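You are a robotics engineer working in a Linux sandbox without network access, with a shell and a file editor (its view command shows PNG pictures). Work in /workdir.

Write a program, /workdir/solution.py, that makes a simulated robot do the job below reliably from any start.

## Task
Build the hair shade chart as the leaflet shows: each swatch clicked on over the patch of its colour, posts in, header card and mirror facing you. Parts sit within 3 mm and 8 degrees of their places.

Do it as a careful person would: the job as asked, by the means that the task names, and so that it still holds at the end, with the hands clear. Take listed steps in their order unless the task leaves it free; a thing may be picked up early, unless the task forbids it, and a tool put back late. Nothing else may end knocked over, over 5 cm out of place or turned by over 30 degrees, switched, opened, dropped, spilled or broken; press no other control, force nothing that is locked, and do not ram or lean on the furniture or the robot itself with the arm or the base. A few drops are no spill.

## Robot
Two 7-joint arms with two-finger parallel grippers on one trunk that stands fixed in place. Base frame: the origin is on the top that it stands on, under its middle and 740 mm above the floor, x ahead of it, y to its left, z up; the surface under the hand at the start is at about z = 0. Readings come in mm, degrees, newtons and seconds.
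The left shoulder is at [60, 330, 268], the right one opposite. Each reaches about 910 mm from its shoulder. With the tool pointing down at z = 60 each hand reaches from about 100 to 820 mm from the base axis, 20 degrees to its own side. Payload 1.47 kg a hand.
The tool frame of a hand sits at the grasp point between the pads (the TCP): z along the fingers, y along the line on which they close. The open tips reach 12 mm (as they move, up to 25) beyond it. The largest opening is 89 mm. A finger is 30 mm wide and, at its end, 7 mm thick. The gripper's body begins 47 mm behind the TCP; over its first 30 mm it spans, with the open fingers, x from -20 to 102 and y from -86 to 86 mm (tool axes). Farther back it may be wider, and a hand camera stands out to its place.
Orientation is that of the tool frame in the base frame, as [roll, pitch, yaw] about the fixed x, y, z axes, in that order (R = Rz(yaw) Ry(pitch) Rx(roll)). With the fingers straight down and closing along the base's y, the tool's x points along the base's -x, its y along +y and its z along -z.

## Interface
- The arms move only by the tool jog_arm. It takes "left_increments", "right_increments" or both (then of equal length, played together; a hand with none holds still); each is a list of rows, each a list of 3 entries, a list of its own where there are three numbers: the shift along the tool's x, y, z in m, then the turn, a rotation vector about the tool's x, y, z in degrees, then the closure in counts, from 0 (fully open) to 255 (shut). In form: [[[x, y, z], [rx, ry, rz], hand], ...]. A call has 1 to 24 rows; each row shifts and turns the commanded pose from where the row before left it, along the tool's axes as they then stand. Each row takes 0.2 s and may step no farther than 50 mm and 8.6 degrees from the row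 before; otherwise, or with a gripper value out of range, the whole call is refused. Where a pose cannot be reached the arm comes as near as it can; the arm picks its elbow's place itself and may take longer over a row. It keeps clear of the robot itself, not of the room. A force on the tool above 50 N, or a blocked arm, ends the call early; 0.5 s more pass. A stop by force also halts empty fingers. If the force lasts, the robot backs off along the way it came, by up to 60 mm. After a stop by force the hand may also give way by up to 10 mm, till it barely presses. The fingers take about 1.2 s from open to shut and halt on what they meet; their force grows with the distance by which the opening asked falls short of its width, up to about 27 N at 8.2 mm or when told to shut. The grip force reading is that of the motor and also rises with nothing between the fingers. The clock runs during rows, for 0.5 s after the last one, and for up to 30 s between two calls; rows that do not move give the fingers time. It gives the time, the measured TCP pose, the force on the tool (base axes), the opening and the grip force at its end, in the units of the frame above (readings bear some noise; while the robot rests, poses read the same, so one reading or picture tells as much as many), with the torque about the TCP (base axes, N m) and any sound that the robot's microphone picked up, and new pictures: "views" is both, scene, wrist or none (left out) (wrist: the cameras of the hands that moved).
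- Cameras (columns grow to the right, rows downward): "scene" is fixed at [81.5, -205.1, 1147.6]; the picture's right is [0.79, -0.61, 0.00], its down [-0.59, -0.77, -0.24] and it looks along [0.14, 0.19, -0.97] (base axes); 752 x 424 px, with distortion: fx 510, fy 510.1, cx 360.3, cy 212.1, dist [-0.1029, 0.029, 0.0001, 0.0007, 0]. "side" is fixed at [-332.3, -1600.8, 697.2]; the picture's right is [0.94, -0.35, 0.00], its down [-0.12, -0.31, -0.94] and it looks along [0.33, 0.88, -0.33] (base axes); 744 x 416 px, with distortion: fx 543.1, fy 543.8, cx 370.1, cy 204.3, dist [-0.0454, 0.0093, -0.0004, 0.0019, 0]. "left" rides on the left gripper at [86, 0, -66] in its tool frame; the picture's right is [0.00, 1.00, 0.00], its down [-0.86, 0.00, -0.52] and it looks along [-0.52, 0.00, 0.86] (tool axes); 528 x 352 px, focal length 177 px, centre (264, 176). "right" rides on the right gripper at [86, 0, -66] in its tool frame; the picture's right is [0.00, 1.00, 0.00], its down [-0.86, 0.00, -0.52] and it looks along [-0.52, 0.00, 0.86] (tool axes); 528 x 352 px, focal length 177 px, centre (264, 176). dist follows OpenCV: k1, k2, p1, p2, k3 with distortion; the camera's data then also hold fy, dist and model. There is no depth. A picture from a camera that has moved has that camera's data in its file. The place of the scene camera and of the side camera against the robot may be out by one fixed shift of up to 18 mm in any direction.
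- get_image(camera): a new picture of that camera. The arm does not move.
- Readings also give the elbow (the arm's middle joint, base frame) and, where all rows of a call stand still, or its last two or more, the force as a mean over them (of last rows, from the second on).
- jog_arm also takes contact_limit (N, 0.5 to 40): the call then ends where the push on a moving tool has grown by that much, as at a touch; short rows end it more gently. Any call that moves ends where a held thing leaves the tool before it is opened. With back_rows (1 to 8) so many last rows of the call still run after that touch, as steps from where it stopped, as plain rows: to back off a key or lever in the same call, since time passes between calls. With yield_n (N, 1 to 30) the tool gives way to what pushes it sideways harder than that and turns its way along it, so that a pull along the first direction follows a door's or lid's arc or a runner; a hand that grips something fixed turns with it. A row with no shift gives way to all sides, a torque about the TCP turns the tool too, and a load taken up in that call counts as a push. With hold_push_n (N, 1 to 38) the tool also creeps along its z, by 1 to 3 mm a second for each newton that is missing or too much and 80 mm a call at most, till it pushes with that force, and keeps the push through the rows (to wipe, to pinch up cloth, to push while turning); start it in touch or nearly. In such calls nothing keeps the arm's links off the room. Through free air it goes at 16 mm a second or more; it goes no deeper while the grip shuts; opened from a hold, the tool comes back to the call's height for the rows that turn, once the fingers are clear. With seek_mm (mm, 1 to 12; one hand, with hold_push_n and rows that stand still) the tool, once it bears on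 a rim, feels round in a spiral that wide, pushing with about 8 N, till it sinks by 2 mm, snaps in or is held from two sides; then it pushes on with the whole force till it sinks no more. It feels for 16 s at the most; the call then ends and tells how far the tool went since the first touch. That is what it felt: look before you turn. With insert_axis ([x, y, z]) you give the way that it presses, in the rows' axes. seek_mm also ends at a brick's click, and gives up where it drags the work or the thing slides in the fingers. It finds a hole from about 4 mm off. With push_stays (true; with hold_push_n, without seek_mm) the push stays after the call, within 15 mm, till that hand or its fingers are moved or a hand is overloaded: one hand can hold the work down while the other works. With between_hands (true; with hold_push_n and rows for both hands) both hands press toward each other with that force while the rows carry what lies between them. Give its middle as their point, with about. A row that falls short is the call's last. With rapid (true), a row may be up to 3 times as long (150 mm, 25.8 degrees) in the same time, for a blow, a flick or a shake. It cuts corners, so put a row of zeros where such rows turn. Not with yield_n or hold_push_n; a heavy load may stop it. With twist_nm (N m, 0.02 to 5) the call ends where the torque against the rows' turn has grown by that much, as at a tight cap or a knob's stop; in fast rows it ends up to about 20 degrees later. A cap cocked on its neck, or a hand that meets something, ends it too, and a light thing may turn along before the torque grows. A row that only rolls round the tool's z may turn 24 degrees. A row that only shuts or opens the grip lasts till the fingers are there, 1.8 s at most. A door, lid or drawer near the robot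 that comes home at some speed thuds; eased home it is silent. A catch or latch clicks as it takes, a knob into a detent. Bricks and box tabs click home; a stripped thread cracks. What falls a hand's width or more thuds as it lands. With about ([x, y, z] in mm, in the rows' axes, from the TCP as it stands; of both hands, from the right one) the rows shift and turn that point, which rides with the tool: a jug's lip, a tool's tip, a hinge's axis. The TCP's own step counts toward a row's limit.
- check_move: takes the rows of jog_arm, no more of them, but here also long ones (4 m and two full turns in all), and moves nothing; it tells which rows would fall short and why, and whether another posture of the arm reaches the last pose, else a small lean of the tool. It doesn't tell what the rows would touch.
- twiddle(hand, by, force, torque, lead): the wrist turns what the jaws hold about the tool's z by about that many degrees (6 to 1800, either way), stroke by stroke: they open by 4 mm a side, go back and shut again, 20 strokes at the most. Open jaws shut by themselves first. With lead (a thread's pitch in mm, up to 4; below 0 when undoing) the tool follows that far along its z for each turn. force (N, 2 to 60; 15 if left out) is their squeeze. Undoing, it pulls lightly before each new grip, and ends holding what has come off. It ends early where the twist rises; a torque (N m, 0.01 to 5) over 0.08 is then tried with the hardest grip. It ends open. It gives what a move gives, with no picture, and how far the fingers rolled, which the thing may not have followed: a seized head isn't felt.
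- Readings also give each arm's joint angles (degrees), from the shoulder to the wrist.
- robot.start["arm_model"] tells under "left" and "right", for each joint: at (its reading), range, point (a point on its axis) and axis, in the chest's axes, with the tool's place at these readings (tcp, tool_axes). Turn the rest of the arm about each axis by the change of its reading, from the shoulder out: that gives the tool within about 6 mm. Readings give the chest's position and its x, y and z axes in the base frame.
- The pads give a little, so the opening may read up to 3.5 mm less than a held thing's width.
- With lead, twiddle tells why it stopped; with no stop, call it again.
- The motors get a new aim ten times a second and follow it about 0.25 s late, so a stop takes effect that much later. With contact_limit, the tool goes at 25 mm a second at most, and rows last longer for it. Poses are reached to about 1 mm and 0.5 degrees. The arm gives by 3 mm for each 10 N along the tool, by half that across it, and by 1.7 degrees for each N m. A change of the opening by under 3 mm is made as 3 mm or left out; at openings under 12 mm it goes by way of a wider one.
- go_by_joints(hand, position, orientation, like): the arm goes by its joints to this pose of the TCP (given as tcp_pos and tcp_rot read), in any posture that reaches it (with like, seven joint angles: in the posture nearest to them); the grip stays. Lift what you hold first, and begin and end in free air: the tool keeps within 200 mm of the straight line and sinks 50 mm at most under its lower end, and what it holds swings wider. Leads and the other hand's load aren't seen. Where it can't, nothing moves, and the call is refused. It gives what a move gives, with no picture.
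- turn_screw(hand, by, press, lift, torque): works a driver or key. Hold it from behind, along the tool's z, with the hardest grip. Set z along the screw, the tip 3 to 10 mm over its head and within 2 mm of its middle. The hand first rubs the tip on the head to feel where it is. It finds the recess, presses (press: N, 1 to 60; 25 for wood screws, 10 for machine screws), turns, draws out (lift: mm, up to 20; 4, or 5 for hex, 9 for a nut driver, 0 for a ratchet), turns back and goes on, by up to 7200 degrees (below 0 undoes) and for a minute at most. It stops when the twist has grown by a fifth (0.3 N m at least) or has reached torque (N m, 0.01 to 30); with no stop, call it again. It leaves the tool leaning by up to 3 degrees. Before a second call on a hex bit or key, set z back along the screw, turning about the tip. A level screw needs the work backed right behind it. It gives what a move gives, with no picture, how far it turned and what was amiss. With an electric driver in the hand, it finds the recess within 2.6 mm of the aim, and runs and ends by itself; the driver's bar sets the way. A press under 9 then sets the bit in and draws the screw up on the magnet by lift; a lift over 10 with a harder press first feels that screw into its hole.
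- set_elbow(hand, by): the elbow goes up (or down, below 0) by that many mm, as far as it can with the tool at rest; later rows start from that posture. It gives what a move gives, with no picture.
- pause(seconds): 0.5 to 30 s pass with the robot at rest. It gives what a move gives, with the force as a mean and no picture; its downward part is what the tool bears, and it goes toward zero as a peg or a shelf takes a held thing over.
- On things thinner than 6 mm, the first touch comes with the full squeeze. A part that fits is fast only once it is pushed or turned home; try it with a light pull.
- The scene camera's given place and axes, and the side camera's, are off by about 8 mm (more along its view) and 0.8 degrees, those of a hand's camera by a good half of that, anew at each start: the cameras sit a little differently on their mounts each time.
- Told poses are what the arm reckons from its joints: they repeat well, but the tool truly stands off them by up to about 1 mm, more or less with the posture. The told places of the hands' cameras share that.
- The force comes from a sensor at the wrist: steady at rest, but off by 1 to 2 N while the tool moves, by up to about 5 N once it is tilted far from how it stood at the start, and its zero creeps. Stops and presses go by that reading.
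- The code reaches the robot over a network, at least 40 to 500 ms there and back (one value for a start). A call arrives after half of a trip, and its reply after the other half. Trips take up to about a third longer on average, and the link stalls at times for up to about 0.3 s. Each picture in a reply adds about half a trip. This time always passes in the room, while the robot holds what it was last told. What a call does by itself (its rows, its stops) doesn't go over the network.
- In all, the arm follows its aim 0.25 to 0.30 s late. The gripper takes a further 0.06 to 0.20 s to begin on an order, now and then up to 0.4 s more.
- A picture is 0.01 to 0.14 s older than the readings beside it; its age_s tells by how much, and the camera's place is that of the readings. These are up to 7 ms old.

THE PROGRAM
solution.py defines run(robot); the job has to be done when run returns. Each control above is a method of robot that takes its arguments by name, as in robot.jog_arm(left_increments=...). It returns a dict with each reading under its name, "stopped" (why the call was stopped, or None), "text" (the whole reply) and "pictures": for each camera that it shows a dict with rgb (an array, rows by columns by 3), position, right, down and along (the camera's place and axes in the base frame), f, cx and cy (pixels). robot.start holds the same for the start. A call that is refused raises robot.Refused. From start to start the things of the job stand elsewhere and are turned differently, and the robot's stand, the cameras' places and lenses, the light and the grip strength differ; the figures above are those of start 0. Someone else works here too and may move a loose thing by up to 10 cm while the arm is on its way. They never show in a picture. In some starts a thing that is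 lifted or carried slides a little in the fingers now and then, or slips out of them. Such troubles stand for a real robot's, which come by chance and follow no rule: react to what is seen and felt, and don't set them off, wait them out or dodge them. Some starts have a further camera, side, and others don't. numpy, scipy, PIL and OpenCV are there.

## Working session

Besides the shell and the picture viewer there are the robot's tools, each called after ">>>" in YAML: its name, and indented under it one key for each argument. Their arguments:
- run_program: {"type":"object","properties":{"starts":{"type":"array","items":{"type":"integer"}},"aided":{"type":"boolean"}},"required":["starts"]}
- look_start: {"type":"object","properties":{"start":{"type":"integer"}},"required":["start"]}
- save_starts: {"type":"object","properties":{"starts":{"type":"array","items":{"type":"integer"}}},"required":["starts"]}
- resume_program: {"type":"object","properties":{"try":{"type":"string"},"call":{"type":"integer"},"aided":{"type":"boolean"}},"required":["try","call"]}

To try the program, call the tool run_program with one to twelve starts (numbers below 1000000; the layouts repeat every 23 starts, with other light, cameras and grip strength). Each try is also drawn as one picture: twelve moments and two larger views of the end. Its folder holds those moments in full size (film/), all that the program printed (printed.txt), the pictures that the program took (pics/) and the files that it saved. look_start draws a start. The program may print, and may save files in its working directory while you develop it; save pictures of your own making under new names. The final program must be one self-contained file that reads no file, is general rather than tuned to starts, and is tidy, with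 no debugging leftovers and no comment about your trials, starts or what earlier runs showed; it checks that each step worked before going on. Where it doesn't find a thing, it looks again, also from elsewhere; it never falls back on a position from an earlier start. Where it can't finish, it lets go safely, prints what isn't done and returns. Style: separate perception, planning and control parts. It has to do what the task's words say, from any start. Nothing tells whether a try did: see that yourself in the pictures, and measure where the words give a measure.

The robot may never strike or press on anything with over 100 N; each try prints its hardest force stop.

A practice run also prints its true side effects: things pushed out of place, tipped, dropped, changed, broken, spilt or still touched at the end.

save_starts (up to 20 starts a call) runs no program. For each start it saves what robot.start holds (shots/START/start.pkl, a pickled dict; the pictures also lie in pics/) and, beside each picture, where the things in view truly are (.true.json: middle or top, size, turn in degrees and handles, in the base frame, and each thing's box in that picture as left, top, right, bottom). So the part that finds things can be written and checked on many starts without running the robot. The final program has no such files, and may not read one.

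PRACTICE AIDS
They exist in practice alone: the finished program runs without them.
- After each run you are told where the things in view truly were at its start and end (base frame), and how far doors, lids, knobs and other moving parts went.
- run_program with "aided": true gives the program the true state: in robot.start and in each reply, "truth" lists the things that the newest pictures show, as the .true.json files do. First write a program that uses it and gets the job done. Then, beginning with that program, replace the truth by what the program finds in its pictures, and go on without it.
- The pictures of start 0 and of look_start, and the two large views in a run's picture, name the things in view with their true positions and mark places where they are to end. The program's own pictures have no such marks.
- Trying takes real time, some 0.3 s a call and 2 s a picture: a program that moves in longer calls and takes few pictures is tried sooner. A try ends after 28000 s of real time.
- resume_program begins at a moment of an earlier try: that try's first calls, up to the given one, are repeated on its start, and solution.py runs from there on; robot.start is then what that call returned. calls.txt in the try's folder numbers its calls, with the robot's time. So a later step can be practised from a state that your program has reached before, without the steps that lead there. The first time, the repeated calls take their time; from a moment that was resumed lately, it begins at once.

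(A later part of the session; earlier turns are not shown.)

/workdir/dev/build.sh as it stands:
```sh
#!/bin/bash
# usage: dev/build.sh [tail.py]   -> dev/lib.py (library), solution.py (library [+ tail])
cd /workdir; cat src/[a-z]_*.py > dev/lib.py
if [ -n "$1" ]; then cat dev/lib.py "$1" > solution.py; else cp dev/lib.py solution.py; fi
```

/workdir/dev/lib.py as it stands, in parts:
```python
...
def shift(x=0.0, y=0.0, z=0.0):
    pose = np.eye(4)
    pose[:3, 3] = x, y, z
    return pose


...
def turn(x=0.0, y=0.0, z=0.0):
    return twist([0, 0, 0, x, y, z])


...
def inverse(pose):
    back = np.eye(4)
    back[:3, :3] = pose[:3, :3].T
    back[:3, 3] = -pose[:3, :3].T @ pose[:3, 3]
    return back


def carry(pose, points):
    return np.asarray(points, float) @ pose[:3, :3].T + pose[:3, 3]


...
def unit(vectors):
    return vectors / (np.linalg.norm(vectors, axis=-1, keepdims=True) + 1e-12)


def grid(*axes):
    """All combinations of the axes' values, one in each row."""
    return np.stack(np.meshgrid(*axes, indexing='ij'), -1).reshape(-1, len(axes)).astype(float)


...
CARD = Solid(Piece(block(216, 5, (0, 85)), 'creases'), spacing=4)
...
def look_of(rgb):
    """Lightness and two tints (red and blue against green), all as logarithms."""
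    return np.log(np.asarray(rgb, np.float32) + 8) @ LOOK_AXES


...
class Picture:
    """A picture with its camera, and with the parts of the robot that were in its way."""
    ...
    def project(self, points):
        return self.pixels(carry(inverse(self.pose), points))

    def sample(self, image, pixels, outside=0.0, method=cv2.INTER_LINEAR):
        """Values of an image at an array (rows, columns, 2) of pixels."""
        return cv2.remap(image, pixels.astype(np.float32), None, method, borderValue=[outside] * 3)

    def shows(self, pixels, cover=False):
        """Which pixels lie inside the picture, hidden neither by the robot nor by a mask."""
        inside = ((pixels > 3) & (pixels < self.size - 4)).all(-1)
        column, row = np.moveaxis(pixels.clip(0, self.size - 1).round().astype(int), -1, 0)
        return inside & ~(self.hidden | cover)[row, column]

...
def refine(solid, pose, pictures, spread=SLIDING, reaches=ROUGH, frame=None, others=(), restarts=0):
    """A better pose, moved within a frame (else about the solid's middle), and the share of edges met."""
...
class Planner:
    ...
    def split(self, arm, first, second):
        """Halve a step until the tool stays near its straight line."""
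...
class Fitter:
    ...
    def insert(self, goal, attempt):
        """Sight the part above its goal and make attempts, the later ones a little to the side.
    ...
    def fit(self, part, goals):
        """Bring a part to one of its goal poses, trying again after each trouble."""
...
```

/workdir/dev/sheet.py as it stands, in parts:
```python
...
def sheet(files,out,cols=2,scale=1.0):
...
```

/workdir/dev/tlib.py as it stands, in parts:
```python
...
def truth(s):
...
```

```bash
cd /workdir && cat src/i_lookout.py src/j_job.py
```

```text
class Lookout:
    """Moves the hands' cameras about and keeps the world up to date."""

    def __init__(self, rig, world):
        self.rig, self.planner, self.world = rig, rig.planner, world

    def visit(self, view):
        """A picture from a viewpoint; None if it cannot be reached."""
        hand = self.rig.hands[view.arm]
        try:
            hand.set_opening(OPEN)
            self.rig.bring(view.arm, view.posture, room=120)
        except Trouble:
            return None
        return hand.picture()

    def scan(self, spots=None):
        """Pictures from on high until each spot, by default of the whole table, has been seen from two places."""
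        if spots is None:
            spots = grid(np.arange(-150, 900, 35), np.arange(-850, 851, 35), [0])
            spots = spots[cdist(spots, [arm.foot for arm in self.planner.arms]).min(1) < 780]

        def near(eye):
            return np.linalg.norm(spots[:, :2] - eye[:2], axis=1) < 430

        def gain(view):
            seen = sum((shown * (1 + (np.linalg.norm(eye - view.camera[:3, 3]) < 140)) for eye, shown in covered), 0)
            return (sights[view] * wanted * np.maximum(2 - seen, 0)).sum() - self.planner.travel(view.posture, view.arm.posture) / 20

        sights = {view: self.planner.in_sight(view, spots) & near(view.camera[:3, 3]) for view in self.planner.high_viewpoints()}
        pictures, covered = [], []
        while sights and len(pictures) < 14:
            wanted = self.world.inside(spots) > 10
            view = max(sights, key=gain)
            if gain(view) < 15:
                break
            del sights[view]
            picture = self.visit(view)
            if picture:
                self.world.widen(picture)
                pictures.append(picture)
                covered.append((picture.eye, picture.shows(picture.project(spots)) & near(picture.eye)))
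        return pictures

    def look_at(self, points, count, arms=None, distances=(230, 300), slants=(15, 35)):
        """Pictures of some points from directions that differ as much as they can."""
        def merit(view):
            novelty = min([apart(view.camera, picture.pose)[1] for picture in pictures] + [120])
            return novelty - self.planner.travel(view.posture, view.arm.posture) / 4 - view.camera[2, 3] / 10

        views, pictures = self.planner.viewpoints_on(points, arms or self.planner.arms, distances, slants), []
        for _ in range(count + 3):
            if views and len(pictures) < count:
                view = max(views, key=merit)
                views.remove(view)
                pictures += filter(None, [self.visit(view)])
        return pictures

    def calibrate(self, pictures):
        """Find how each camera sits on its hand, and correct the pictures and the board's pose."""
        board, steps = self.world.board, []
        for hand in self.rig.hands.values():
            own = [picture for picture in pictures if picture.side == hand.side]
            error, pose, met = calibrate(board.pose, own)
            if met > 0.7:
                hand.camera_error = error
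                steps.append(untwist(inverse(board.pose) @ pose))
                for picture in own:
                    picture.mount(error)
        if steps:
            board.pose = board.pose @ twist(np.mean(steps, 0))

    def find_furniture(self, pictures):
        """Start the world anew with the board, the leaflet, and the rack with the card."""
        world = self.world
        pose = find_board(world, pictures)
        if pose is None:
            raise Trouble('the board was not found')
        world.board = Thing('board', BOARD, pose)
        world.things = [world.board]
        self.calibrate(pictures)
        for name, solid, heights in (('leaflet', LEAFLET, (20, 100)), ('rack', RACK, (8,))):
            pose = find_large(world, pictures, solid, heights)
            if pose is None:
                raise Trouble(f'the {name} was not found')
            world.things.append(Thing(name, solid, pose))
        pose = find_card(pose @ CARD_SLOT, pictures)
        if pose is None:
            raise Trouble('the header card was not found')
        world.things.append(Thing('header card', CARD, pose))

    def survey(self):
        """Find everything on the table; gives the pictures that were taken."""
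        world, start = self.world, self.rig.robot.start['pictures']
        pictures = [self.rig.picture(start[hand.side], hand) for hand in self.rig.hands.values()]
        for picture in pictures + [self.rig.picture(start['scene'])]:
            world.widen(picture)
        for hand in self.rig.hands.values():
            hand.move(shift(z=max(0, world.TALLEST + 40 - hand.pose[2, 3])) @ hand.pose)
        for attempts_left in (2, 1, 0):
            pictures += self.scan()
            try:
                self.find_furniture(pictures)
            except Trouble:
                if attempts_left:
                    continue
                raise
            parts = find_parts(world, pictures)
            if len(parts) == sum(PART_COUNTS.values()):
                break
        world.things += parts
        world.things += find_clutter(world, pictures)
        world.floor = 0
        spots = carry(world.board.pose, [(*patch, BOARD_TOP) for patch in PATCHES + POST_SOCKETS])
        for arm in self.planner.arms:
            pictures += self.look_at(spots, 3, [arm])
        self.calibrate(pictures)
        for part in parts:
            part.pose = refine(part.solid, part.pose, pictures, reaches=FINE, others=world.besides(part))[0]
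            part.colour = colour_of(part.solid, part.pose, pictures)
        return pictures

    def look_around(self, place, reach, distances):
        """Three pictures of the table around a place."""
        pictures = self.look_at(place * [1, 1, 0] + grid((-reach, 0, reach), (-reach, 0, reach), [10]), 3, distances=distances)
        for picture in pictures:
            register(self.world, picture)
        return pictures

    def locate(self, part, lost):
        """Seek a part around its last place, then everywhere; gives its pose, or None, and the pictures.

        Other parts whose places turn out to be empty are added to the lost ones.
        """
        world, guess = self.world, replace(part)
        for around in (carry(part.pose, part.solid.middle), None):
            pictures = self.scan() if around is None else self.look_around(around, 90, (280, 350))
            for closer in (False, True):
                lost += world.missed_in(pictures)
                world.things = world.besides(*lost)
                guess.pose, met = find_stray(world, pictures, guess, around)
                if met > (0.68 if closer else 0.8) and (closer or not guess.fallen):
                    return guess.pose, pictures
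                if not closer:
                    around = carry(guess.pose, part.solid.middle)
                    pictures = self.look_around(around, 40, (190, 240)) + pictures[:3]
        return None, pictures

    def locate_card(self):
        """Seek the card in its rack and between the posts; gives its pose, or None, and the pictures."""
        rack = next(thing for thing in self.world.things if thing.solid is RACK)
        for slot in (rack.pose @ CARD_SLOT, self.world.board.pose @ CARD_SEAT):
            pictures = self.look_at(carry(slot, CARD.corners), 3, distances=(300, 380), slants=(35, 50))
            pose = find_card(slot, pictures)
            if pose is not None:
                break
        return pose, pictures

    def search(self, lost):
        """Find loose parts again; those that are not found are dropped from the world."""
        world, lost = self.world, list(lost)
        world.things, world.floor = world.besides(*lost), POST_HEIGHT + 25
        while lost:
            part = lost[0]
            pose, pictures = self.locate_card() if part.solid is CARD else self.locate(part, lost)
            if pose is not None:
                if part.solid is SWATCH and pose[2, 2] > 0.8:
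                    colour = colour_of(SWATCH, pose, pictures)
                    part = min((other for other in lost if other.solid is SWATCH),
                               key=lambda other: np.linalg.norm((other.colour - colour) * [0.3, 1, 1]))
                part.pose = pose
                world.things.append(part)
            part.fitted = False
            lost.remove(part)
        world.floor = 0

    def confirm(self, part, picture):
        """Check in a close picture that a part and its neighbours are still where they were, else find them."""
        world, pose = self.world, part.pose
        lost = world.missed_in([picture])
        if part.solid is CARD:
            pose = refine(CARD, pose, [picture], (2, 1, 0, 2, 0, 0.5), FINE, pose, world.besides(part))[0]
        elif picture.shows(picture.project(part.corners)).mean() > 0.6:
            turns = (0, 90) if part.solid is POST and not part.fallen else (0,)
            others = world.before(part, [picture]) if part.fallen else world.besides(part)
            pose, met = best_turn(part.solid, pose, [picture], turns, others=others)
            lost += [part] * bool(met < (0.4 if part.fallen else 0.55) and part not in lost)
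        if lost:
            self.search(lost)
            return False
        part.pose, planned = pose, part.pose
        return alike(pose, planned, 6, 8)

    def inspect(self, parts):
        """Look at fitted parts from several sides, and find again those that do not sit in their places."""
        pictures = self.look_at(np.concatenate([part.corners for part in parts]), 3, distances=(300, 380))
        for picture in pictures:
            register(self.world, picture)
        self.search([part for part in parts if not sits(self.world, part, pictures)])


class Fitter:
    """Picks parts up and fits them to the board."""

    TOUCH = 5.0  # the force in N that counts as meeting something

    def __init__(self, rig, world, lookout):
        self.rig, self.planner, self.world, self.lookout = rig, rig.planner, world, lookout
        self.hand = self.part = self.grip = None  # the hand at work, if any, and what it is after
        self.held = None  # the part's pose in the tool frame

    # ---- handling

    def approach(self, part, transfer):
        """Bring the fingers down to a part; tells whether it was where the plan has it."""
        hand, grip = self.rig.hands[transfer.arm], transfer.grip
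        hand.set_opening(grip.opening)
        self.rig.bring(hand.arm, *transfer.pick.postures[::2], room=100)
        if not part.fitted and not self.lookout.confirm(part, hand.picture()):
            return False
        self.hand, self.part, self.grip, self.held = hand, part, grip, inverse(grip.tool)
        hand.move(grip.hover(part.pose))
        goal = grip.hover(part.pose, 0 if grip.width else 4)
        if not hand.feel(goal, contact_limit=self.TOUCH) and not (part.fallen and alike(hand.pose, goal, 4, 5)):
            raise Trouble(f'the fingers met something on their way to the {part.name}')
        return True

    def lift(self):
        hand, part = self.hand, self.part
        hand.set_opening(0)
        if abs(hand.arm.opening - self.grip.width) > 2.5:
            raise Trouble(f'the fingers did not close on the {part.name}')
        self.world.things.remove(part)
        hand.arm.load, part.clicked = load_of(part.solid, self.held), False
        self.bring_part(shift(z=LIFTS[part.solid]) @ hand.aim @ self.held, stride=15)

    def holds(self):
        return self.hand.arm.load is not None and abs(self.hand.arm.opening - self.grip.width) < 2.5

    def check_hold(self):
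        self.part.pose = self.hand.pose @ self.held
        if not self.holds():
            raise Trouble(f'the {self.part.name} slipped out')

    def bring_part(self, pose, **options):
        """Move the held part straight to a pose; tells whether it got there untouched."""
        arrived = self.hand.feel(pose @ inverse(self.held), **options)
        self.check_hold()
        return arrived

    def set_down(self):
        """Lower the held part until it rests on something."""
        pose = self.hand.aim @ self.held
        self.bring_part(shift(z=-2 - carry(pose, self.part.solid.corners)[:, 2].min()) @ pose, contact_limit=3)

    def let_go(self):
        """Open the fingers and back away from the part."""
        hand, part, grip = self.hand, self.part, self.grip
        hand.set_opening(max(grip.release, hand.arm.opening))
        if part not in self.world.things:
            self.world.things.append(part)
        hand.arm.load = self.hand = None
        hand.feel(shift(*(grip.hover(part.pose) - grip.hover(part.pose, 0))[:3, 3]) @ hand.aim)

    def give_up(self, transfer):
        """After a trouble, put back what the hand holds and get it clear."""
        if self.hand:
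            self.part.pose = self.hand.pose @ self.held
            with suppress(Trouble):
                self.check_hold()
                self.bring_part(shift(z=max(0, transfer.goal[2, 3] + LIFTS[self.part.solid] - self.part.pose[2, 3])) @ self.part.pose)
                self.rig.bring(transfer.arm, *transfer.pick.postures[::-2])
            with suppress(Trouble):
                self.check_hold()
                self.set_down()
            self.let_go()

    def drag(self, goal):
        """Press on the part with the fingertips and draw it along."""
        hand, part = self.hand, self.part
        hand.feel(shift(z=-9) @ hand.aim, stride=2, contact_limit=3)
        hand.feel(shift(*(goal - part.pose)[:3, 3]) @ hand.aim, stride=4, hold_push_n=5, insert_axis=(-hand.aim[2, :3]).tolist())
        part.pose = hand.pose @ self.held
        self.let_go()
        self.lookout.search([part])

    # ---- sighting

    def post_watcher(self):
        """Bring the free hand to where its camera sees the held part from the side; None if it cannot get there."""
        busy, part = self.hand.arm, self.part
        arm, closing = self.planner.other(busy), self.hand.pose[:3, 1]
        spots = carry(part.pose, part.solid.corners * [1, 1, 0.5])
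        views = self.planner.viewpoints_on(spots, [arm], (200, 270, 340), (45, 60))

        def merit(view):
            sight = view.camera[:3, 3] - part.pose[:3, 3]
            return abs(unit(sight) @ closing) - np.linalg.norm(sight) / 800

        self.rig.hands[arm].set_opening(OPEN)
        for view in sorted(views, key=merit, reverse=True):
            room = self.planner.room(busy, [busy.posture], [view.posture]).min()
            if room > 45 and self.rig.travel(arm, view.posture):
                return self.rig.hands[arm]
        return None

    def sight(self, watcher=None):
        """Measure how the held part stands to the board; tells whether it showed well."""
        part, pictures = self.part, [hand.picture() for hand in (self.hand, watcher) if hand]
        tool = [register(self.world, picture, part) for picture in pictures][0] @ self.hand.pose
        pose, met = fit_in_hand(part.solid, tool @ inverse(self.grip.tool), tool, pictures)
        if met > 0.5:
            part.pose, self.held = pose, inverse(self.hand.pose) @ pose
        return met > 0.6

    # ---- fitting

    def insert(self, goal, attempt):
        """Sight the part above its goal and make attempts, the later ones a little to the side.

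        A swatch is first sighted by its own hand's camera alone.
        """
        if self.part.solid is SWATCH and self.sight() and attempt(goal):
            return
        watcher = None
        for aside in ((0, 0), (0, 0), *circle(1.5, 4)):
            self.bring_part(shift(z=LIFTS[self.part.solid]) @ goal)
            watcher = watcher or self.post_watcher()
            self.sight(watcher)
            if attempt(goal @ shift(*aside)):
                return
        raise Trouble(f'the {self.part.name} did not go into its place')

    def click_on(self, goal):
        """Feel a swatch onto its peg and press it home; tells whether it went on."""
        part = self.part
        self.bring_part(shift(z=PEG_HEIGHT + 2) @ goal, contact_limit=self.TOUCH)
        for options in ({'seek_mm': 4}, {}):
            part.clicked = 'snap' in str(self.hand.press(24, **options).get('heard'))
            self.check_hold()
            if part.clicked or part.pose[2, 3] > goal[2, 3] + 4:
                break
        return part.clicked or part.pose[2, 3] < goal[2, 3] + 1.5

    def press_home(self):
        """Press with the shut fingers on a swatch that sits on its peg but was not heard to click."""
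        self.hand.press(30)
        self.part.clicked = abs(self.hand.reading('force')[2]) > 22
        self.let_go()

    def plug_in(self, goal):
        """Lower the foot of a post or of the mirror into its socket; tells whether it went in."""
        self.bring_part(shift(z=BOARD_TOP - SOCKET_FLOOR + 6) @ goal, contact_limit=self.TOUCH)
        self.bring_part(shift(z=-2) @ goal, stride=3, contact_limit=8)
        return self.part.pose[2, 3] < goal[2, 3] + 4

    def lead_in(self, mouth, watcher):
        """Lead the card into the tops of the grooves, one corner after the other; tells whether it went freely."""
        def tipped(along, height, angle):
            return mouth @ shift(along - 108, 0, height) @ turn(y=-angle) @ shift(108)

        for height in (10, 5):
            self.bring_part(tipped(2.5, height, 4), stride=10)
            self.sight(watcher)
        unloaded = self.hand.reading('wrist_torque')
        for step in ((2.5, -4, 4), (2.5, -9, 4), (-3, -9, 4), (-3, -9, 1.2), (-3, -9, 0), (0, -12, 0), (0, -18, 0)):
            self.bring_part(tipped(*step), stride=4, contact_limit=3)
            if np.linalg.norm(self.hand.reading('wrist_torque') - unloaded) > 0.17:
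                self.bring_part(shift(z=mouth[2, 3] + 20 - self.part.pose[2, 3]) @ self.part.pose, stride=10)
                return False
        return True

    def slide_in(self, goal):
        """Bring the card down between the posts."""
        watcher = self.post_watcher()
        if not watcher:
            raise Trouble('no camera can be brought to face the header card')
        if not any(self.lead_in(goal @ shift(z=POST_HEIGHT - GROOVE_FLOOR), watcher) for _ in range(4)):
            raise Trouble('the header card did not go into the grooves')
        self.bring_part(shift(z=3) @ goal, stride=4, contact_limit=8)
        self.bring_part(shift(z=-1) @ goal, stride=2, contact_limit=2)

    def deliver(self, transfer, final):
        """Carry the held part to the goal of a transfer, leave it there and see how it stands."""
        part, upright = self.part, not self.part.fallen
        self.lift()
        self.rig.bring(transfer.arm, *transfer.place.postures[::-2])
        self.check_hold()
        if not final:
            self.set_down()
        elif part.solid is CARD:
            self.slide_in(transfer.goal)
        else:
            self.insert(transfer.goal, self.click_on if part.solid is SWATCH else self.plug_in)
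        part.pose = transfer.goal
        self.let_go()
        if final and part.solid is not CARD:
            picture = self.rig.hands[transfer.arm].picture()
            register(self.world, picture)
            if not sits(self.world, part, [picture]):
                raise Trouble(f'the {part.name} does not sit in its place')
        elif not final and not upright:
            self.lookout.search([part])

    def carry_out(self, part, transfer, goals):
        if not self.approach(part, transfer):
            return
        if part.fitted:
            self.press_home()
        elif transfer.grip.width:
            self.deliver(transfer, any(transfer.goal is goal for goal in goals))
        else:
            self.drag(transfer.goal)

    def fit(self, part, goals):
        """Bring a part to one of its goal poses, trying again after each trouble."""
        failed = []
        for _ in range(16):
            if part not in self.world.things:
                raise Trouble(f'the {part.name} is lost')
            for goal in goals:
                if alike(part.pose, goal, *((8, 15) if part.clicked else (3, 6))):
                    part.pose, part.fitted = goal, True
            if part.fitted and (part.clicked or part.solid is not SWATCH):
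                return
            transfer = Errand(self.planner, part, failed).plan(goals)
            if transfer is None:
                raise Trouble(f'no hand can bring the {part.name} to its place')
            try:
                self.carry_out(part, transfer, goals)
            except Trouble:
                failed.append((transfer.arm, transfer.grip))
                self.give_up(transfer)
                self.lookout.search([part])
        raise Trouble(f'the {part.name} could not be fitted')


# =============================================================================
# The job
# =============================================================================


def list_steps(world, pictures):
    """Each part with the poses in which it may end, in the leaflet's order."""
    board = world.board.pose
    swatches, posts, cards, mirrors = ([thing for thing in world.things if thing.solid is solid]
                                       for solid in (SWATCH, POST, CARD, MIRROR))
    patches = np.array([colour_at(carry(board, PATCH_SPOTS + [*patch, 0]), pictures) for patch in PATCHES])
    pegs = pair_colours(np.array([swatch.colour for swatch in swatches]), patches)
    steps = []
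    for peg, swatch in sorted(zip(pegs, swatches), key=lambda pair: pair[0]):
        swatch.name = f'swatch for patch {peg + 1}'
        steps.append((swatch, [board @ shift(*PEGS[peg], BOARD_TOP)]))
    posts.sort(key=lambda post: carry(inverse(board), post.pose[:3, 3])[0])
    steps += [(post, [board @ shift(*socket, SOCKET_FLOOR) @ turn(z=yaw) for yaw in (0, 180)])
              for post, socket in zip(posts, POST_SOCKETS)]
    steps += [(card, [board @ CARD_SEAT]) for card in cards]
    return steps + [(mirror, [board @ shift(*MIRROR_SOCKET, SOCKET_FLOOR)]) for mirror in mirrors]


def build(fitter, steps):
    """Fit the parts that are not yet in their places, going on past those that fail."""
    for part, goals in steps:
        posts_in = sum(other.fitted for other, _ in steps if other.solid is POST) == len(POST_SOCKETS)
        if not part.fitted and (posts_in or part.solid is not CARD):
            try:
                fitter.fit(part, goals)
            except Trouble as trouble:
                print(f'Trouble: {trouble}.')


def run(robot):
    world = World()
    rig = Rig(robot, world)
    lookout = Lookout(rig, world)
    fitter = Fitter(rig, world, lookout)
    try:
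        steps = list_steps(world, lookout.survey())
        for _ in range(2):
            build(fitter, steps)
            lookout.inspect([part for part, _ in steps if part.fitted])
            if all(part.fitted for part, _ in steps):
                break
    except Trouble as trouble:
        print(f'Not done: {trouble}.')
        return
    left = [part.name for part, _ in steps if not part.fitted]
    print(f'Not fitted: {", ".join(left)}.' if left else 'The chart is built.')
```

```bash
cd /workdir && cat dev/tail_log.py dev/tail_slip.py dev/tlib.py dev/ed.py dev/story.sh dev/brief.sh && ls runs | tr '\n' ' ' && du -sh runs && df -h . | tail -1
```

```text
# ---------------------------------------------------------------- development log (not part of the final program)
import pickle, re, time, traceback
np.set_printoptions(suppress=True, precision=1, linewidth=220)
_LOG = open('log.txt', 'w'); _PICS = []; _N = [0]
def _note(*a): print(*a, file=_LOG, flush=True)
def _p(T): return f'{T[:3, 3]} h{heading(T):.1f} t{np.degrees(np.arccos(min(1, abs(T[2, 2])))):.1f}'
def _wrap(owner, name, after=None, before=None):
    f = getattr(owner, name) if not isinstance(owner, dict) else owner[name]
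    def g(*a, **k):
        if before: before(*a, **k)
        r = f(*a, **k)
        if after: after(r, *a, **k)
        return r
    if isinstance(owner, dict): owner[name] = g
    else: setattr(owner, name, g)
def _call(r, rig, name, **k):
    _N[0] += 1
    s = k.get('hand') or ('left' if 'left_increments' in k else 'right')
    extra = {a: v for a, v in r.items() if not re.match('truth|left joints|right joints|left_|right_|chest|clock|pictures|text|stopped|head', a)}
    opt = {a: v for a, v in k.items() if a in ('contact_limit', 'hold_push_n', 'seek_mm')}
    _note(f"  #{_N[0]} {r['clock']:.0f}s {name[:2]} {s[0]}", np.array(r[s + '_tcp_pos']), 'F', np.array(r[s + '_force']), 'T', np.array(r[s + '_wrist_torque']).round(2).tolist(), 'w', r[s + '_gripper_width'], opt or '',
          (np.array(r[s + '_joint angles']) - k['like']).round() if 'like' in k and np.abs(np.array(r[s + '_joint angles']) - k['like']).max() > 8 else '', re.sub(r'stopped in (row \d+) \(\w+ hand\)', r'\1', r['stopped'] or '')[:70], str(extra).replace('tool went since the first touch', '')[:150] if extra else '')
_wrap(Rig, 'call', _call)
_rc = Rig.call
def _rc2(rig, name, **k):
    try: return _rc(rig, name, **k)
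    except rig.robot.Refused as e:
        arm = [a for a in rig.hands if a.side == k.get('hand')]
        _note('REFUSED', e, np.array(k.get('position')), *[(a.posture, np.array(k['like']), rig.planner.clearance(a, np.linspace(a.posture, k['like'], 7), a.opening)) for a in arm]); raise
Rig.call = _rc2
def _pic(r, hand):
    _N[0] += 1; _note(f'  #{_N[0]} picture {len(_PICS) - 1} {hand.side}', r.eye)
_wrap(Hand, 'picture', _pic)
_wrap(Picture, '__init__', None, lambda self, *a: _PICS.append(a))
_wrap(Trouble, '__init__', None, lambda self, *a: _note('TROUBLE', *a))
_G = globals()
_wrap(_G, 'calibrate', lambda r, *a: _note('calib', untwist(r[0]).round(2).tolist(), _p(r[1]), round(r[2], 2)))
_wrap(_G, 'register', lambda r, w, *a: _note('   board offset', untwist(inverse(w.board.pose) @ r @ w.board.pose)))
_wrap(_G, 'fit_in_hand', lambda r, solid, pose, tool, pics: (_DEPTH.__setitem__(0, 0), _note('   in hand', len(pics), untwist(inverse(tool @ shift(z=15)) @ r[0] @ inverse(pose) @ tool @ shift(z=15)), round(r[1], 2), _true(solid, r[0]))), lambda *a: _DEPTH.__setitem__(0, 1))
_TRUTH = []
def _true(solid, pose):
    c = carry(pose, {SWATCH: (0, -24.5, 9), POST: (0, 0, 52), MIRROR: (0, 5.5, 47), CARD: (0, 0, 42.5)}[solid])
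    key = {SWATCH: 'swatch', POST: 'post', MIRROR: 'mirror', CARD: 'card'}[solid]
    near = sorted([t for t in _TRUTH if key in t['name']], key=lambda t: np.linalg.norm(c - t['centre']))[:1]
    return ''.join(f"TRUE-EST {np.array(t['centre']) - c} {(t['yaw'] - heading(pose) + 90) % 180 - 90:.1f}" for t in near)
_wrap(_G, 'find_parts', lambda r, *a: _note('parts', [(t.name, _p(t.pose)) for t in r]))
_wrap(_G, 'find_clutter', lambda r, *a: _note('clutter', [(t.solid.low[:2], t.solid.high[:2]) for t in r]))
_DEPTH = [0]
def _ref(r, solid, pose, pictures, *a, **k):
    if len(pictures) <= 3 and solid is not BOARD and not _DEPTH[0]: _note('     fit', untwist(inverse(pose) @ r[0]), round(r[1], 2))
_wrap(_G, 'refine', _ref)
_wrap(_G, 'find_parts', lambda *a: _DEPTH.__setitem__(0, 0), lambda *a: _DEPTH.__setitem__(0, 1))
_wrap(_G, 'find_stray', lambda r, w, pics, part, around: (_DEPTH.__setitem__(0, 0), _note('STRAY', part.name, _p(r[0]), r[0][2, :3].round(2).tolist(), round(r[1], 2), _true(part.solid, r[0]))), lambda *a: _DEPTH.__setitem__(0, 1))
_wrap(_G, 'find_card', lambda r, *a: (_DEPTH.__setitem__(0, 0), _note('CARD', r is not None and _p(r))), lambda *a: _DEPTH.__setitem__(0, 1))
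_WORLDS = []
def _plan(r, e, goals):
    if r is None or e.part.fallen:
        names = {SWATCH: 'SWATCH', POST: 'POST', MIRROR: 'MIRROR', CARD: 'CARD', BOARD: 'BOARD', RACK: 'RACK', LEAFLET: 'LEAFLET'}
        pack = lambda t: (t.name, names.get(t.solid) or t.solid.corners, t.pose, t.colour, t.fitted)
        _WORLDS.append(dict(lost=pack(e.part), things=[pack(t) for t in e.world.besides(e.part)], outline=e.world.outline, goals=goals, planned=r is not None))
        pickle.dump(_WORLDS, open('worlds.pkl', 'wb'))
    _note('PLAN', e.part.name, _p(e.part.pose), *(['NONE'] if r is None else [r.arm.side, 'grip', r.grip.width, 'lean', *[int(np.degrees(np.arccos(-(p @ r.grip.tool)[2, 2].clip(-1, 1)))) for p in (e.part.pose, r.goal)], '' if r.grip.width else 'DRAG', f'cost {r.cost:.1f} = g{r.grip.cost:.1f} p{r.pick.cost:.1f} q{r.place.cost:.1f} ->', _p(r.goal)]))
_wrap(Errand, 'plan', _plan)
_wrap(Lookout, 'search', None, lambda self, lost: _note('SEARCH', [t.name for t in lost]))
_wrap(_G, 'sits', lambda r, w, part, pics: _note('SITS' if len(pics) == 1 else 'INSPECT', part.name, r))
_run = run
def run(robot):
    gi = robot.get_image
    def get_image(**k):
        r = gi(**k); t = r.get('truth') or []
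        _TRUTH[:] = t['things'] if isinstance(t, dict) else t
        return r
    robot.get_image = get_image
    t = time.process_time()
    try:
        _run(robot)
    except Exception:
        _note(traceback.format_exc()); print(traceback.format_exc()[-300:])
    finally:
        _note('cpu', time.process_time() - t)
        pickle.dump(_PICS, open('pictures.pkl', 'wb'))


# ---- dev: let some parts fall on purpose on their way, then go on as usual
_lift = Fitter.lift; _seen = []; _chance = []
def _lift2(self):
    _lift(self)
    part, hand = self.part, self.hand
    if not _chance:
        _chance.append(np.random.default_rng(int(abs(self.rig.robot.start['left_tcp_pos'][0]) * 10) + _SEED))
        _chance.append(set(_chance[0].choice(8, 3, replace=False)) | {_chance[0].choice((8, 9, 11, 12, 12))})
    chance, chosen = _chance
    if part in _seen: return
    _seen.append(part)
    if len(_seen) - 1 not in chosen: return
    transfer = _LAST[0]
    self.rig.bring(transfer.arm, *transfer.place.postures[::-2])
    way = unit(chance.normal(size=2)); spot = chance.normal(size=2) * 35
    if part.solid is not SWATCH: spot = (self.world.board.pose[:2, 3] - transfer.goal[:2, 3]) * 0.5
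    hand.feel(shift(*(spot - 50 * way), chance.choice((0, 30, 60, 90))) @ hand.aim)
    hand.closure = int(np.interp(self.grip.release + 10, hand.WIDTHS, hand.COUNTS))
    hand.feel(shift(*100 * way) @ hand.aim, stride=chance.choice((35, 49)))
    hand.feel(shift(*-50 * way, 20) @ hand.aim); hand.set_opening(0)
    _note('DEV DROP', part.name)
    self.check_hold()
Fitter.lift = _lift2
_LAST = [None]; _SEED = 1
_wrap(Errand, 'plan', lambda r, *a: _LAST.__setitem__(0, r))
import sys,pickle,json,glob,time,re; sys.path.insert(0,'/workdir/dev')
from lib import *
from sheet import sheet
np.set_printoptions(suppress=True,precision=2,linewidth=200)
def truth(s):
    th={}
    for f in glob.glob(f'/workdir/shots/{s%23}/pics/*.true.json'):
        for t in json.load(open(f))['things']: th[t['name']+str(t['centre'])]=t
    if s%23==12: th['x']=dict(name='silver hair swatch',centre=[32,434,9],yaw=-20)
    out=[]
    for t in th.values():
        n=t['name']; T=flat(*t['centre'][:2],t['yaw'])
        if 'swatch' in n: out.append((n.split()[0],T@shift(y=24.5)))
        elif 'post' in n: out.append(('post',T))
        elif 'mirror' in n: out.append(('mirror',T@shift(y=-5.5)))
        elif 'card' in n: out.append(('card',T@shift(z=4)))
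        elif 'leaflet' in n: out.append(('leaflet',T@shift(y=-96)))
        else: out.append(('carton',T))
    return out
def pics(run): return [Picture(*a) for a in pickle.load(open(f'/workdir/runs/{run}/pictures.pkl','rb'))]
def err(T,U,sym=360):
    d=inverse(U)@T; return np.r_[d[:3,3],(heading(d)+sym/2)%sym-sym/2].round(1)
def draw(p,things,S=2,gamma=.7):
    im=cv2.resize(((p.rgb[:,:,::-1]/255.)**gamma*255).astype(np.uint8),None,fx=S,fy=S,interpolation=cv2.INTER_CUBIC)
    for solid,pose in things:
        P,_=solid.seen_edges(carry(inverse(pose),p.eye)); uv=p.project(carry(pose,P)); uv=uv[p.shows(uv)]
        for u,v in (uv+.5)*S: im[int(v),int(u)]=(0,255,255)
    return im
def sub(path, old, new, count=1):
    path='/workdir/src/'+path if '/' not in path else path
    s=open(path).read(); assert old in s, (path, old); open(path,'w').write(s.replace(old,new,count))
def between(path, first, last, new):
    """replace from the text first up to (not including) the text last"""
    path='/workdir/src/'+path if '/' not in path else path
    s=open(path).read(); i=s.index(first); j=len(s) if last is None else s.index(last,i+1); open(path,'w').write(s[:i]+new+s[j:])
#!/bin/bash
# the unusual events of a run
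for d in "$@"; do echo "== $d"; grep -n "PLAN\|STRAY\|DEV\|TROUBLE\|SEARCH\|REFUSED\|stopped\|CARD\|SITS.*False\|INSPECT.*False\|limit at\|Error" $d/log.txt | grep -v "SEARCH \[\]\|slipped out" | sed 's/swatch for patch/sw/; s/ F \[.*\] w / w /; s/cost \([0-9.]*\) = [^>]*->/c\1 ->/' | cut -c1-${W:-150} | awk '/PLAN/ && !/DRAG|NONE/ && / 0\. *\] h[-0-9.]* t0.0 (left|right).* (18\.|6\.) *\] h/ {next} {print}'; done
#!/bin/bash
# short view of logs: dev/brief.sh runs/015_*
for d in "$@"; do echo "== $d: refused $(grep -c REFUSED $d/log.txt) drags $(grep -c DRAG $d/log.txt) two-cam $(grep -c 'in hand 2' $d/log.txt) $(grep cpu $d/log.txt | cut -c1-8)"; grep -n "TROUBLE\|NONE\|SITS.*False\|INSPECT.*False\|Error\|left the\|out of reach\|above 50\|blocked" $d/log.txt | grep -v "run_path\|raise \|REFUSED\|slipped out" | sed 's/ F \[.*\] w / w /' | cut -c1-${W:-150} | head -${N:-12}; done
003_start8 004_start0 005_start0 006_start0 007_start0 008_start0 009_start0 010_start0 011_start0 011_start11 011_start12 011_start2 012_start0 013_start0 014_start0 015_start0 015_start1 015_start3 015_start4 016_start0 017_start1 017_start17 017_start3 017_start4 018_start1 019_start10 019_start13 019_start5 019_start6 019_start7 019_start9 020_start0 021_start0 022_start11 022_start12 022_start14 022_start15 022_start16 022_start18 022_start19 022_start2 022_start20 022_start21 022_start22 022_start3 023_start0 023_start14 023_start18 023_start21 023_start22 023_start5 023_start7 023_start9 024_start0 024_start1 024_start3 024_start5 024_start7 024_start9 025_start100 025_start101 025_start102 025_start103 025_start104 025_start105 025_start106 025_start107 025_start108 025_start109 025_start110 025_start111 026_start108 027_start108 3.9G	runs
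/dev/vda        252G  5.4G   76G   7% /
```

```bash
cd /workdir && cat dev/sheet.py && cat > dev/t_card.py <<'E'
from tlib import *
import os
def load(run):
    s=int(run.split('start')[1]); log=open(f'/workdir/runs/{run}/log.txt').read()
    head=log.split('PLAN')[0]; n=int(re.findall(r'picture (\d+)',head)[-1])+1
    raw=pickle.load(open(f'/workdir/runs/{run}/pictures.pkl','rb'))
    errs={a[1]:a[4] for a in raw if a[1]}
    P=[Picture(*a[:4],errs[a[1]]) for a in raw[:n] if a[1]]
    card=[T for n_,T in truth(s) if n_=='card'][0]
    pose,met=max((refine(CARD, card @ shift(y=aside) @ turn(x=lean), P, (4, 2, 0, 4, 0, 1), frame=card) for aside, lean in grid((-2, 2), (-6, 0, 6))), key=lambda fit: fit[1])
    return P,pose,met
def face(p,card):
    g=grid(np.arange(85,-1,-1.),[-2.5],np.arange(-108,108,1.))[:,::-1].reshape(86,-1,3)
    px=p.project(carry(card,g)); return p.sample(p.rgb,px),p.shows(px)
if __name__=='__main__':
    out=[]
    for run in sorted(os.listdir('/workdir/runs')):
        if run[:3] not in ('019','022','023','024','025') or not os.path.exists(f'/workdir/runs/{run}/pictures.pkl'): continue
        P,pose,met=load(run)
        for back in (0,1):
            c=pose@turn(z=180*back)
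            for i,p in enumerate(P):
                v=carry(inverse(c),p.eye)-CARD.middle
                if unit(v)[1]<-0.15:
                    im,sh=face(p,c)
                    if sh.mean()>0.4: out.append(dict(run=run,i=i,back=back,dist=np.linalg.norm(v),cos=-unit(v)[1],v=v,im=im,shown=sh))
        print(run,round(met,2),[(o['back'],int(o['dist']),round(o['cos'],2)) for o in out if o['run']==run],flush=True)
    pickle.dump(out,open('/tmp/faces.pkl','wb'))
E
dev/build.sh dev/tail_log.py; cd dev && timeout 560 python t_card.py 2>&1 | sed 's/np.float64//g' | cut -c1-200 | tail -45
```

```text
import sys,cv2,numpy as np
def sheet(files,out,cols=2,scale=1.0):
    ims=[]
    for f in files:
        im=cv2.imread(f) if isinstance(f,str) else f
        if scale!=1: im=cv2.resize(im,None,fx=scale,fy=scale,interpolation=cv2.INTER_CUBIC if scale>1 else cv2.INTER_AREA)
        if isinstance(f,str): cv2.putText(im,f[-32:],(3,12),0,0.4,(0,255,255),1)
        ims.append(im)
    h=max(i.shape[0] for i in ims); w=max(i.shape[1] for i in ims)
    rows=(len(ims)+cols-1)//cols
    S=np.zeros((rows*h,cols*w,3),np.uint8)
    for k,im in enumerate(ims):
        S[k//cols*h:k//cols*h+im.shape[0],k%cols*w:k%cols*w+im.shape[1]]=im
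    cv2.imwrite(out,S)
if __name__=='__main__':
    sheet(sys.argv[4:],sys.argv[1],int(sys.argv[2]),float(sys.argv[3]))
019_start10 0.8 [(0, 479, (0.33)), (0, 386, (0.29)), (0, 391, (0.28)), (0, 509, (0.51)), (0, 558, (0.73)), (0, 467, (0.53)), (0, 482, (0.27)), (1, 655, (0.3)), (1, 411, (0.45))]
019_start13 0.76 [(0, 327, (0.3)), (0, 624, (0.27)), (0, 394, (0.29)), (0, 407, (0.28)), (0, 435, (0.26)), (0, 460, (0.57)), (0, 485, (0.28)), (1, 584, (0.32))]
019_start5 0.83 [(0, 448, (0.7)), (0, 413, (0.29)), (0, 394, (0.31)), (0, 467, (0.49)), (0, 607, (0.55)), (0, 485, (0.47)), (0, 479, (0.48)), (1, 623, (0.32))]
019_start6 0.75 [(0, 444, (0.34)), (0, 394, (0.25)), (0, 418, (0.23)), (0, 481, (0.51)), (0, 578, (0.69)), (0, 423, (0.25)), (0, 439, (0.61)), (0, 498, (0.41)), (1, 448, (0.44)), (1, 623, (0.32))]
019_start7 0.77 [(0, 385, (0.16)), (0, 438, (0.48)), (0, 460, (0.46)), (0, 702, (0.51)), (0, 750, (0.27)), (0, 397, (0.19)), (1, 599, (0.16))]
019_start9 0.79 [(0, 686, (0.52)), (0, 454, (0.46)), (0, 803, (0.45)), (0, 542, (0.66)), (0, 422, (0.25)), (0, 413, (0.48)), (0, 442, (0.17)), (0, 427, (0.61)), (1, 599, (0.16)), (1, 471, (0.52)), (1,
022_start11 0.82 [(0, 599, (0.78)), (0, 622, (0.23)), (0, 396, (0.25)), (0, 512, (0.48)), (0, 757, (0.53)), (0, 396, (0.25)), (0, 862, (0.46)), (0, 479, (0.28)), (0, 438, (0.6)), (1, 414, (0.48)), (1,
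022_start12 0.81 [(0, 481, (0.35)), (0, 742, (0.28)), (0, 385, (0.16)), (0, 529, (0.69)), (0, 692, (0.52)), (0, 410, (0.15)), (0, 807, (0.45)), (0, 436, (0.49)), (0, 448, (0.16)), (0, 433, (0.61)), (1
022_start14 0.76 [(0, 568, (0.18)), (0, 406, (0.24)), (0, 437, (0.23)), (0, 499, (0.5)), (0, 440, (0.61)), (0, 496, (0.27)), (1, 706, (0.29))]
022_start15 0.78 [(0, 484, (0.38)), (0, 396, (0.24)), (0, 437, (0.21)), (0, 724, (0.35)), (0, 695, (0.58)), (0, 498, (0.49)), (0, 438, (0.6)), (0, 424, (0.24)), (0, 489, (0.28)), (1, 701, (0.29)), (1,
022_start16 0.79 [(0, 440, (0.36)), (0, 390, (0.28)), (0, 414, (0.26)), (0, 478, (0.54)), (0, 582, (0.71)), (0, 723, (0.58)), (0, 483, (0.28)), (1, 622, (0.31)), (1, 415, (0.45))]
022_start18 0.76 [(0, 410, (0.27)), (0, 398, (0.25)), (0, 438, (0.23)), (0, 728, (0.35)), (0, 700, (0.58)), (0, 500, (0.5)), (0, 410, (0.24)), (0, 443, (0.6)), (0, 421, (0.24)), (0, 492, (0.27)), (1, 
022_start19 0.82 [(0, 461, (0.19)), (0, 389, (0.29)), (0, 414, (0.28)), (0, 479, (0.55)), (0, 586, (0.71)), (0, 388, (0.29)), (0, 461, (0.56)), (0, 723, (0.58)), (0, 491, (0.42)), (1, 744, (0.25)), (1
022_start2 0.73 [(0, 433, (0.67)), (0, 417, (0.27)), (0, 401, (0.28)), (0, 475, (0.46)), (0, 614, (0.53)), (0, 465, (0.58)), (0, 487, (0.47)), (1, 627, (0.33))]
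022_start20 0.78 [(0, 419, (0.38)), (0, 587, (0.53)), (0, 442, (0.36)), (0, 675, (0.46)), (0, 514, (0.6)), (0, 419, (0.38))]
022_start21 0.76 [(0, 489, (0.41)), (0, 403, (0.29)), (0, 470, (0.57)), (0, 798, (0.52)), (0, 445, (0.26)), (0, 495, (0.28)), (1, 440, (0.44)), (1, 581, (0.32))]
022_start22 0.82 [(0, 702, (0.51)), (0, 462, (0.46)), (0, 810, (0.45)), (0, 548, (0.66)), (0, 418, (0.48)), (0, 437, (0.37)), (1, 603, (0.16)), (1, 450, (0.54))]
022_start3 0.75 [(0, 544, (0.66)), (1, 386, (0.24))]
023_start0 0.76 [(0, 367, (0.25)), (0, 489, (0.53)), (0, 419, (0.26)), (0, 483, (0.54)), (0, 727, (0.57)), (0, 496, (0.41)), (1, 449, (0.43)), (1, 421, (0.46))]
023_start14 0.77 [(0, 566, (0.21)), (0, 405, (0.29)), (0, 437, (0.28)), (0, 695, (0.61)), (0, 498, (0.54)), (0, 439, (0.63)), (0, 422, (0.25)), (0, 560, (0.41)), (1, 432, (0.43))]
023_start18 0.73 [(0, 410, (0.26)), (0, 398, (0.24)), (0, 465, (0.53)), (0, 476, (0.51)), (0, 499, (0.49)), (0, 443, (0.6)), (1, 433, (0.47)), (1, 588, (0.35))]
023_start21 0.79 [(0, 488, (0.4)), (0, 402, (0.28)), (0, 469, (0.56)), (0, 445, (0.26)), (0, 445, (0.62)), (0, 426, (0.24)), (1, 439, (0.44)), (1, 590, (0.33))]
023_start22 0.78 [(0, 704, (0.51)), (0, 462, (0.46)), (0, 811, (0.45)), (0, 530, (0.68)), (0, 399, (0.19)), (1, 601, (0.16)), (1, 449, (0.55))]
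023_start5 0.81 [(0, 448, (0.7)), (0, 413, (0.29)), (0, 394, (0.31)), (0, 469, (0.49)), (0, 605, (0.55)), (0, 456, (0.58)), (0, 479, (0.48)), (1, 623, (0.32))]
023_start7 0.78 [(0, 385, (0.16)), (0, 438, (0.48)), (0, 461, (0.46)), (0, 543, (0.65)), (0, 499, (0.4)), (1, 600, (0.16)), (1, 448, (0.55))]
023_start9 0.79 [(0, 454, (0.45)), (0, 687, (0.52)), (0, 543, (0.66)), (0, 443, (0.17)), (0, 429, (0.61)), (1, 599, (0.16)), (1, 471, (0.52)), (1, 384, (0.24)), (1, 744, (0.32))]
024_start0 0.74 [(0, 366, (0.28)), (0, 487, (0.57)), (0, 418, (0.3)), (0, 481, (0.58)), (0, 486, (0.29)), (1, 449, (0.39)), (1, 736, (0.23)), (1, 421, (0.42))]
024_start1 0.77 [(0, 449, (0.2)), (0, 395, (0.29)), (0, 420, (0.27)), (0, 462, (0.56)), (0, 484, (0.54)), (0, 441, (0.61)), (1, 739, (0.26)), (1, 622, (0.31))]
024_start3 0.76 [(0, 545, (0.66)), (1, 386, (0.24))]
024_start5 0.83 [(0, 447, (0.7)), (0, 413, (0.29)), (0, 394, (0.31)), (0, 468, (0.49)), (0, 605, (0.55)), (0, 456, (0.58)), (0, 478, (0.49)), (1, 622, (0.32))]
024_start7 0.75 [(0, 385, (0.15)), (0, 438, (0.48)), (0, 460, (0.45)), (0, 809, (0.44)), (0, 398, (0.19)), (0, 474, (0.52)), (1, 600, (0.17)), (1, 447, (0.56))]
024_start9 0.81 [(0, 412, (0.16)), (0, 453, (0.48)), (0, 686, (0.54)), (0, 541, (0.68)), (0, 455, (0.16)), (0, 412, (0.49)), (0, 463, (0.53)), (1, 472, (0.49)), (1, 385, (0.21)), (1, 746, (0.31))]
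025_start100 0.75 [(0, 411, (0.31)), (0, 659, (0.26)), (0, 392, (0.26)), (0, 431, (0.23)), (0, 438, (0.6)), (0, 457, (0.15)), (0, 435, (0.6)), (1, 426, (0.46)), (1, 700, (0.29))]
025_start101 0.82 [(0, 511, (0.23)), (0, 409, (0.16)), (0, 458, (0.47)), (0, 696, (0.52)), (0, 526, (0.69)), (0, 417, (0.47)), (1, 390, (0.22))]
025_start102 0.7 [(0, 508, (0.32)), (0, 409, (0.28)), (0, 683, (0.38)), (0, 524, (0.51)), (0, 763, (0.55)), (0, 491, (0.27)), (1, 658, (0.28)), (1, 428, (0.44))]
025_start103 0.8 [(0, 408, (0.47)), (0, 597, (0.27)), (0, 392, (0.28)), (0, 513, (0.51)), (0, 762, (0.54)), (0, 489, (0.41)), (0, 445, (0.62)), (1, 417, (0.44)), (1, 462, (0.4))]
025_start104 0.73 [(0, 381, (0.52)), (0, 374, (0.15)), (0, 698, (0.5)), (0, 522, (0.69)), (0, 428, (0.48)), (0, 804, (0.45)), (0, 698, (0.5)), (0, 452, (0.46)), (0, 804, (0.45)), (0, 428, (0.48)), (0,
025_start105 0.83 [(0, 382, (0.33)), (0, 406, (0.24)), (0, 393, (0.25)), (0, 435, (0.23)), (0, 439, (0.6)), (0, 421, (0.24)), (0, 439, (0.6)), (1, 429, (0.47)), (1, 489, (0.41))]
025_start106 0.78 [(0, 411, (0.24)), (0, 401, (0.25)), (0, 481, (0.53)), (0, 399, (0.23)), (0, 700, (0.58)), (0, 485, (0.52)), (0, 402, (0.18)), (0, 444, (0.6)), (1, 698, (0.29)), (1, 440, (0.47))]
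025_start107 0.76 [(0, 369, (0.37)), (0, 397, (0.28)), (0, 464, (0.57)), (0, 460, (0.15)), (0, 416, (0.48)), (0, 442, (0.32)), (1, 436, (0.44)), (1, 589, (0.32))]
025_start108 0.73 [(0, 483, (0.32)), (0, 399, (0.24)), (0, 426, (0.23)), (0, 490, (0.5)), (0, 459, (0.54)), (0, 497, (0.27)), (0, 483, (0.26)), (1, 615, (0.33)), (1, 733, (0.28))]
025_start109 0.78 [(0, 445, (0.34)), (0, 710, (0.22)), (0, 394, (0.24)), (0, 420, (0.22)), (0, 483, (0.5)), (0, 466, (0.54)), (0, 441, (0.3)), (0, 496, (0.4)), (1, 738, (0.28)), (1, 451, (0.46))]
025_start110 0.76 [(0, 351, (0.37)), (0, 394, (0.25)), (0, 381, (0.25)), (0, 424, (0.23)), (0, 486, (0.51)), (0, 478, (0.28)), (0, 436, (0.29)), (1, 485, (0.42))]
025_start111 0.75 [(0, 481, (0.19)), (0, 399, (0.28)), (0, 423, (0.26)), (0, 487, (0.54)), (0, 494, (0.28)), (0, 501, (0.41)), (1, 744, (0.26)), (1, 426, (0.45))]
```

```bash
cd /workdir/dev && cat > /tmp/v.py <<'E'
import sys; sys.path.insert(0,'/workdir/dev')
from tlib import *
F=pickle.load(open('/tmp/faces.pkl','rb'))
ims=[]
for run in ('025_start106','025_start100','025_start104','025_start110','025_start107'):
    fs=[f for f in F if f['run']==run]
    fs=sorted([f for f in fs if not f['back']],key=lambda f:-f['cos']/f['dist'])[:3]+[f for f in fs if f['back']][:2]
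    fs+= [None]*(5-len(fs))
    for f in fs:
        if f is None: ims.append(np.zeros((86,216,3),np.uint8)); continue
        im=np.ascontiguousarray((f['im'][:,:,::-1]/max(np.percentile(f['im'],95),1)*230).clip(0,255).astype(np.uint8))
        cv2.putText(im,f"{run[-3:]} b{f['back']} {f['dist']:.0f} {f['cos']:.2f}",(2,10),0,0.35,(255,0,0),1); ims.append(im)
sheet(ims,'/tmp/s.png',5,1.3)
E
python /tmp/v.py
```

```text
(no output)
```

View /tmp/s.png

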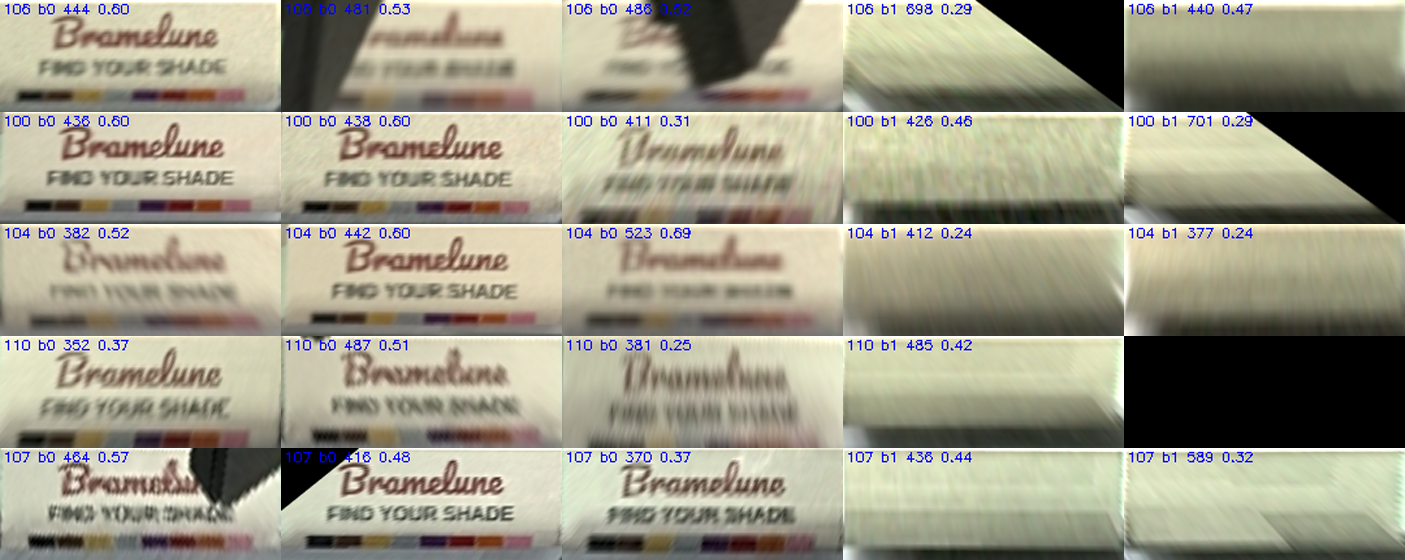

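```bash
cd /workdir/dev && cat > /tmp/v.py <<'E'
import sys; sys.path.insert(0,'/workdir/dev')
from tlib import *
F=pickle.load(open('/tmp/faces.pkl','rb'))
R=[]
for f in F:
    L=look_of(cv2.GaussianBlur(f['im'],(0,0),1.0)); sh=f['shown']
    z=np.arange(85,-1,-1.)[:,None]; x=np.arange(-108,108,1.)[None]
    script=(abs(x)<58)&(z>50)&(z<68); side=(abs(x)>76)&(abs(x)<98)&(z>50)&(z<68)
    if sh[script].mean()<0.6 or sh[side].mean()<0.45: continue
    d=L[script&sh].mean(0)-np.median(L[side&sh],0)
    R.append((f['back'],f['cos'],f['dist'],*d,f['run'],f['i']))
A=np.array([r[:6] for r in R],float)
for lo,hi in ((0.15,0.25),(0.25,0.4),(0.4,1)):
    for b in (0,1):
        m=(A[:,0]==b)&(A[:,1]>=lo)&(A[:,1]<hi)
        print(lo,hi,b,m.sum(),'light',np.percentile(A[m,3],(0,5,50,95,100)).round(3).tolist(),'red',np.percentile(A[m,4],(0,5,50,95,100)).round(3).tolist())
E
python /tmp/v.py
```

```text
0.15 0.25 0 49 light [-0.33, -0.272, -0.215, -0.151, -0.086] red [0.014, 0.024, 0.042, 0.065, 0.076]
0.15 0.25 1 15 light [-0.063, -0.058, -0.018, 0.003, 0.012] red [-0.016, -0.014, -0.002, 0.008, 0.008]
0.25 0.4 0 79 light [-0.436, -0.347, -0.254, -0.193, -0.164] red [0.033, 0.039, 0.059, 0.099, 0.149]
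0.25 0.4 1 21 light [-0.067, -0.049, -0.02, -0.004, 0.003] red [-0.018, -0.012, -0.002, 0.005, 0.011]
0.4 1 0 133 light [-0.463, -0.402, -0.321, -0.252, -0.228] red [0.054, 0.064, 0.107, 0.151, 0.193]
0.4 1 1 30 light [-0.049, -0.038, -0.02, -0.003, 0.003] red [-0.012, -0.008, -0.001, 0.005, 0.013]
```

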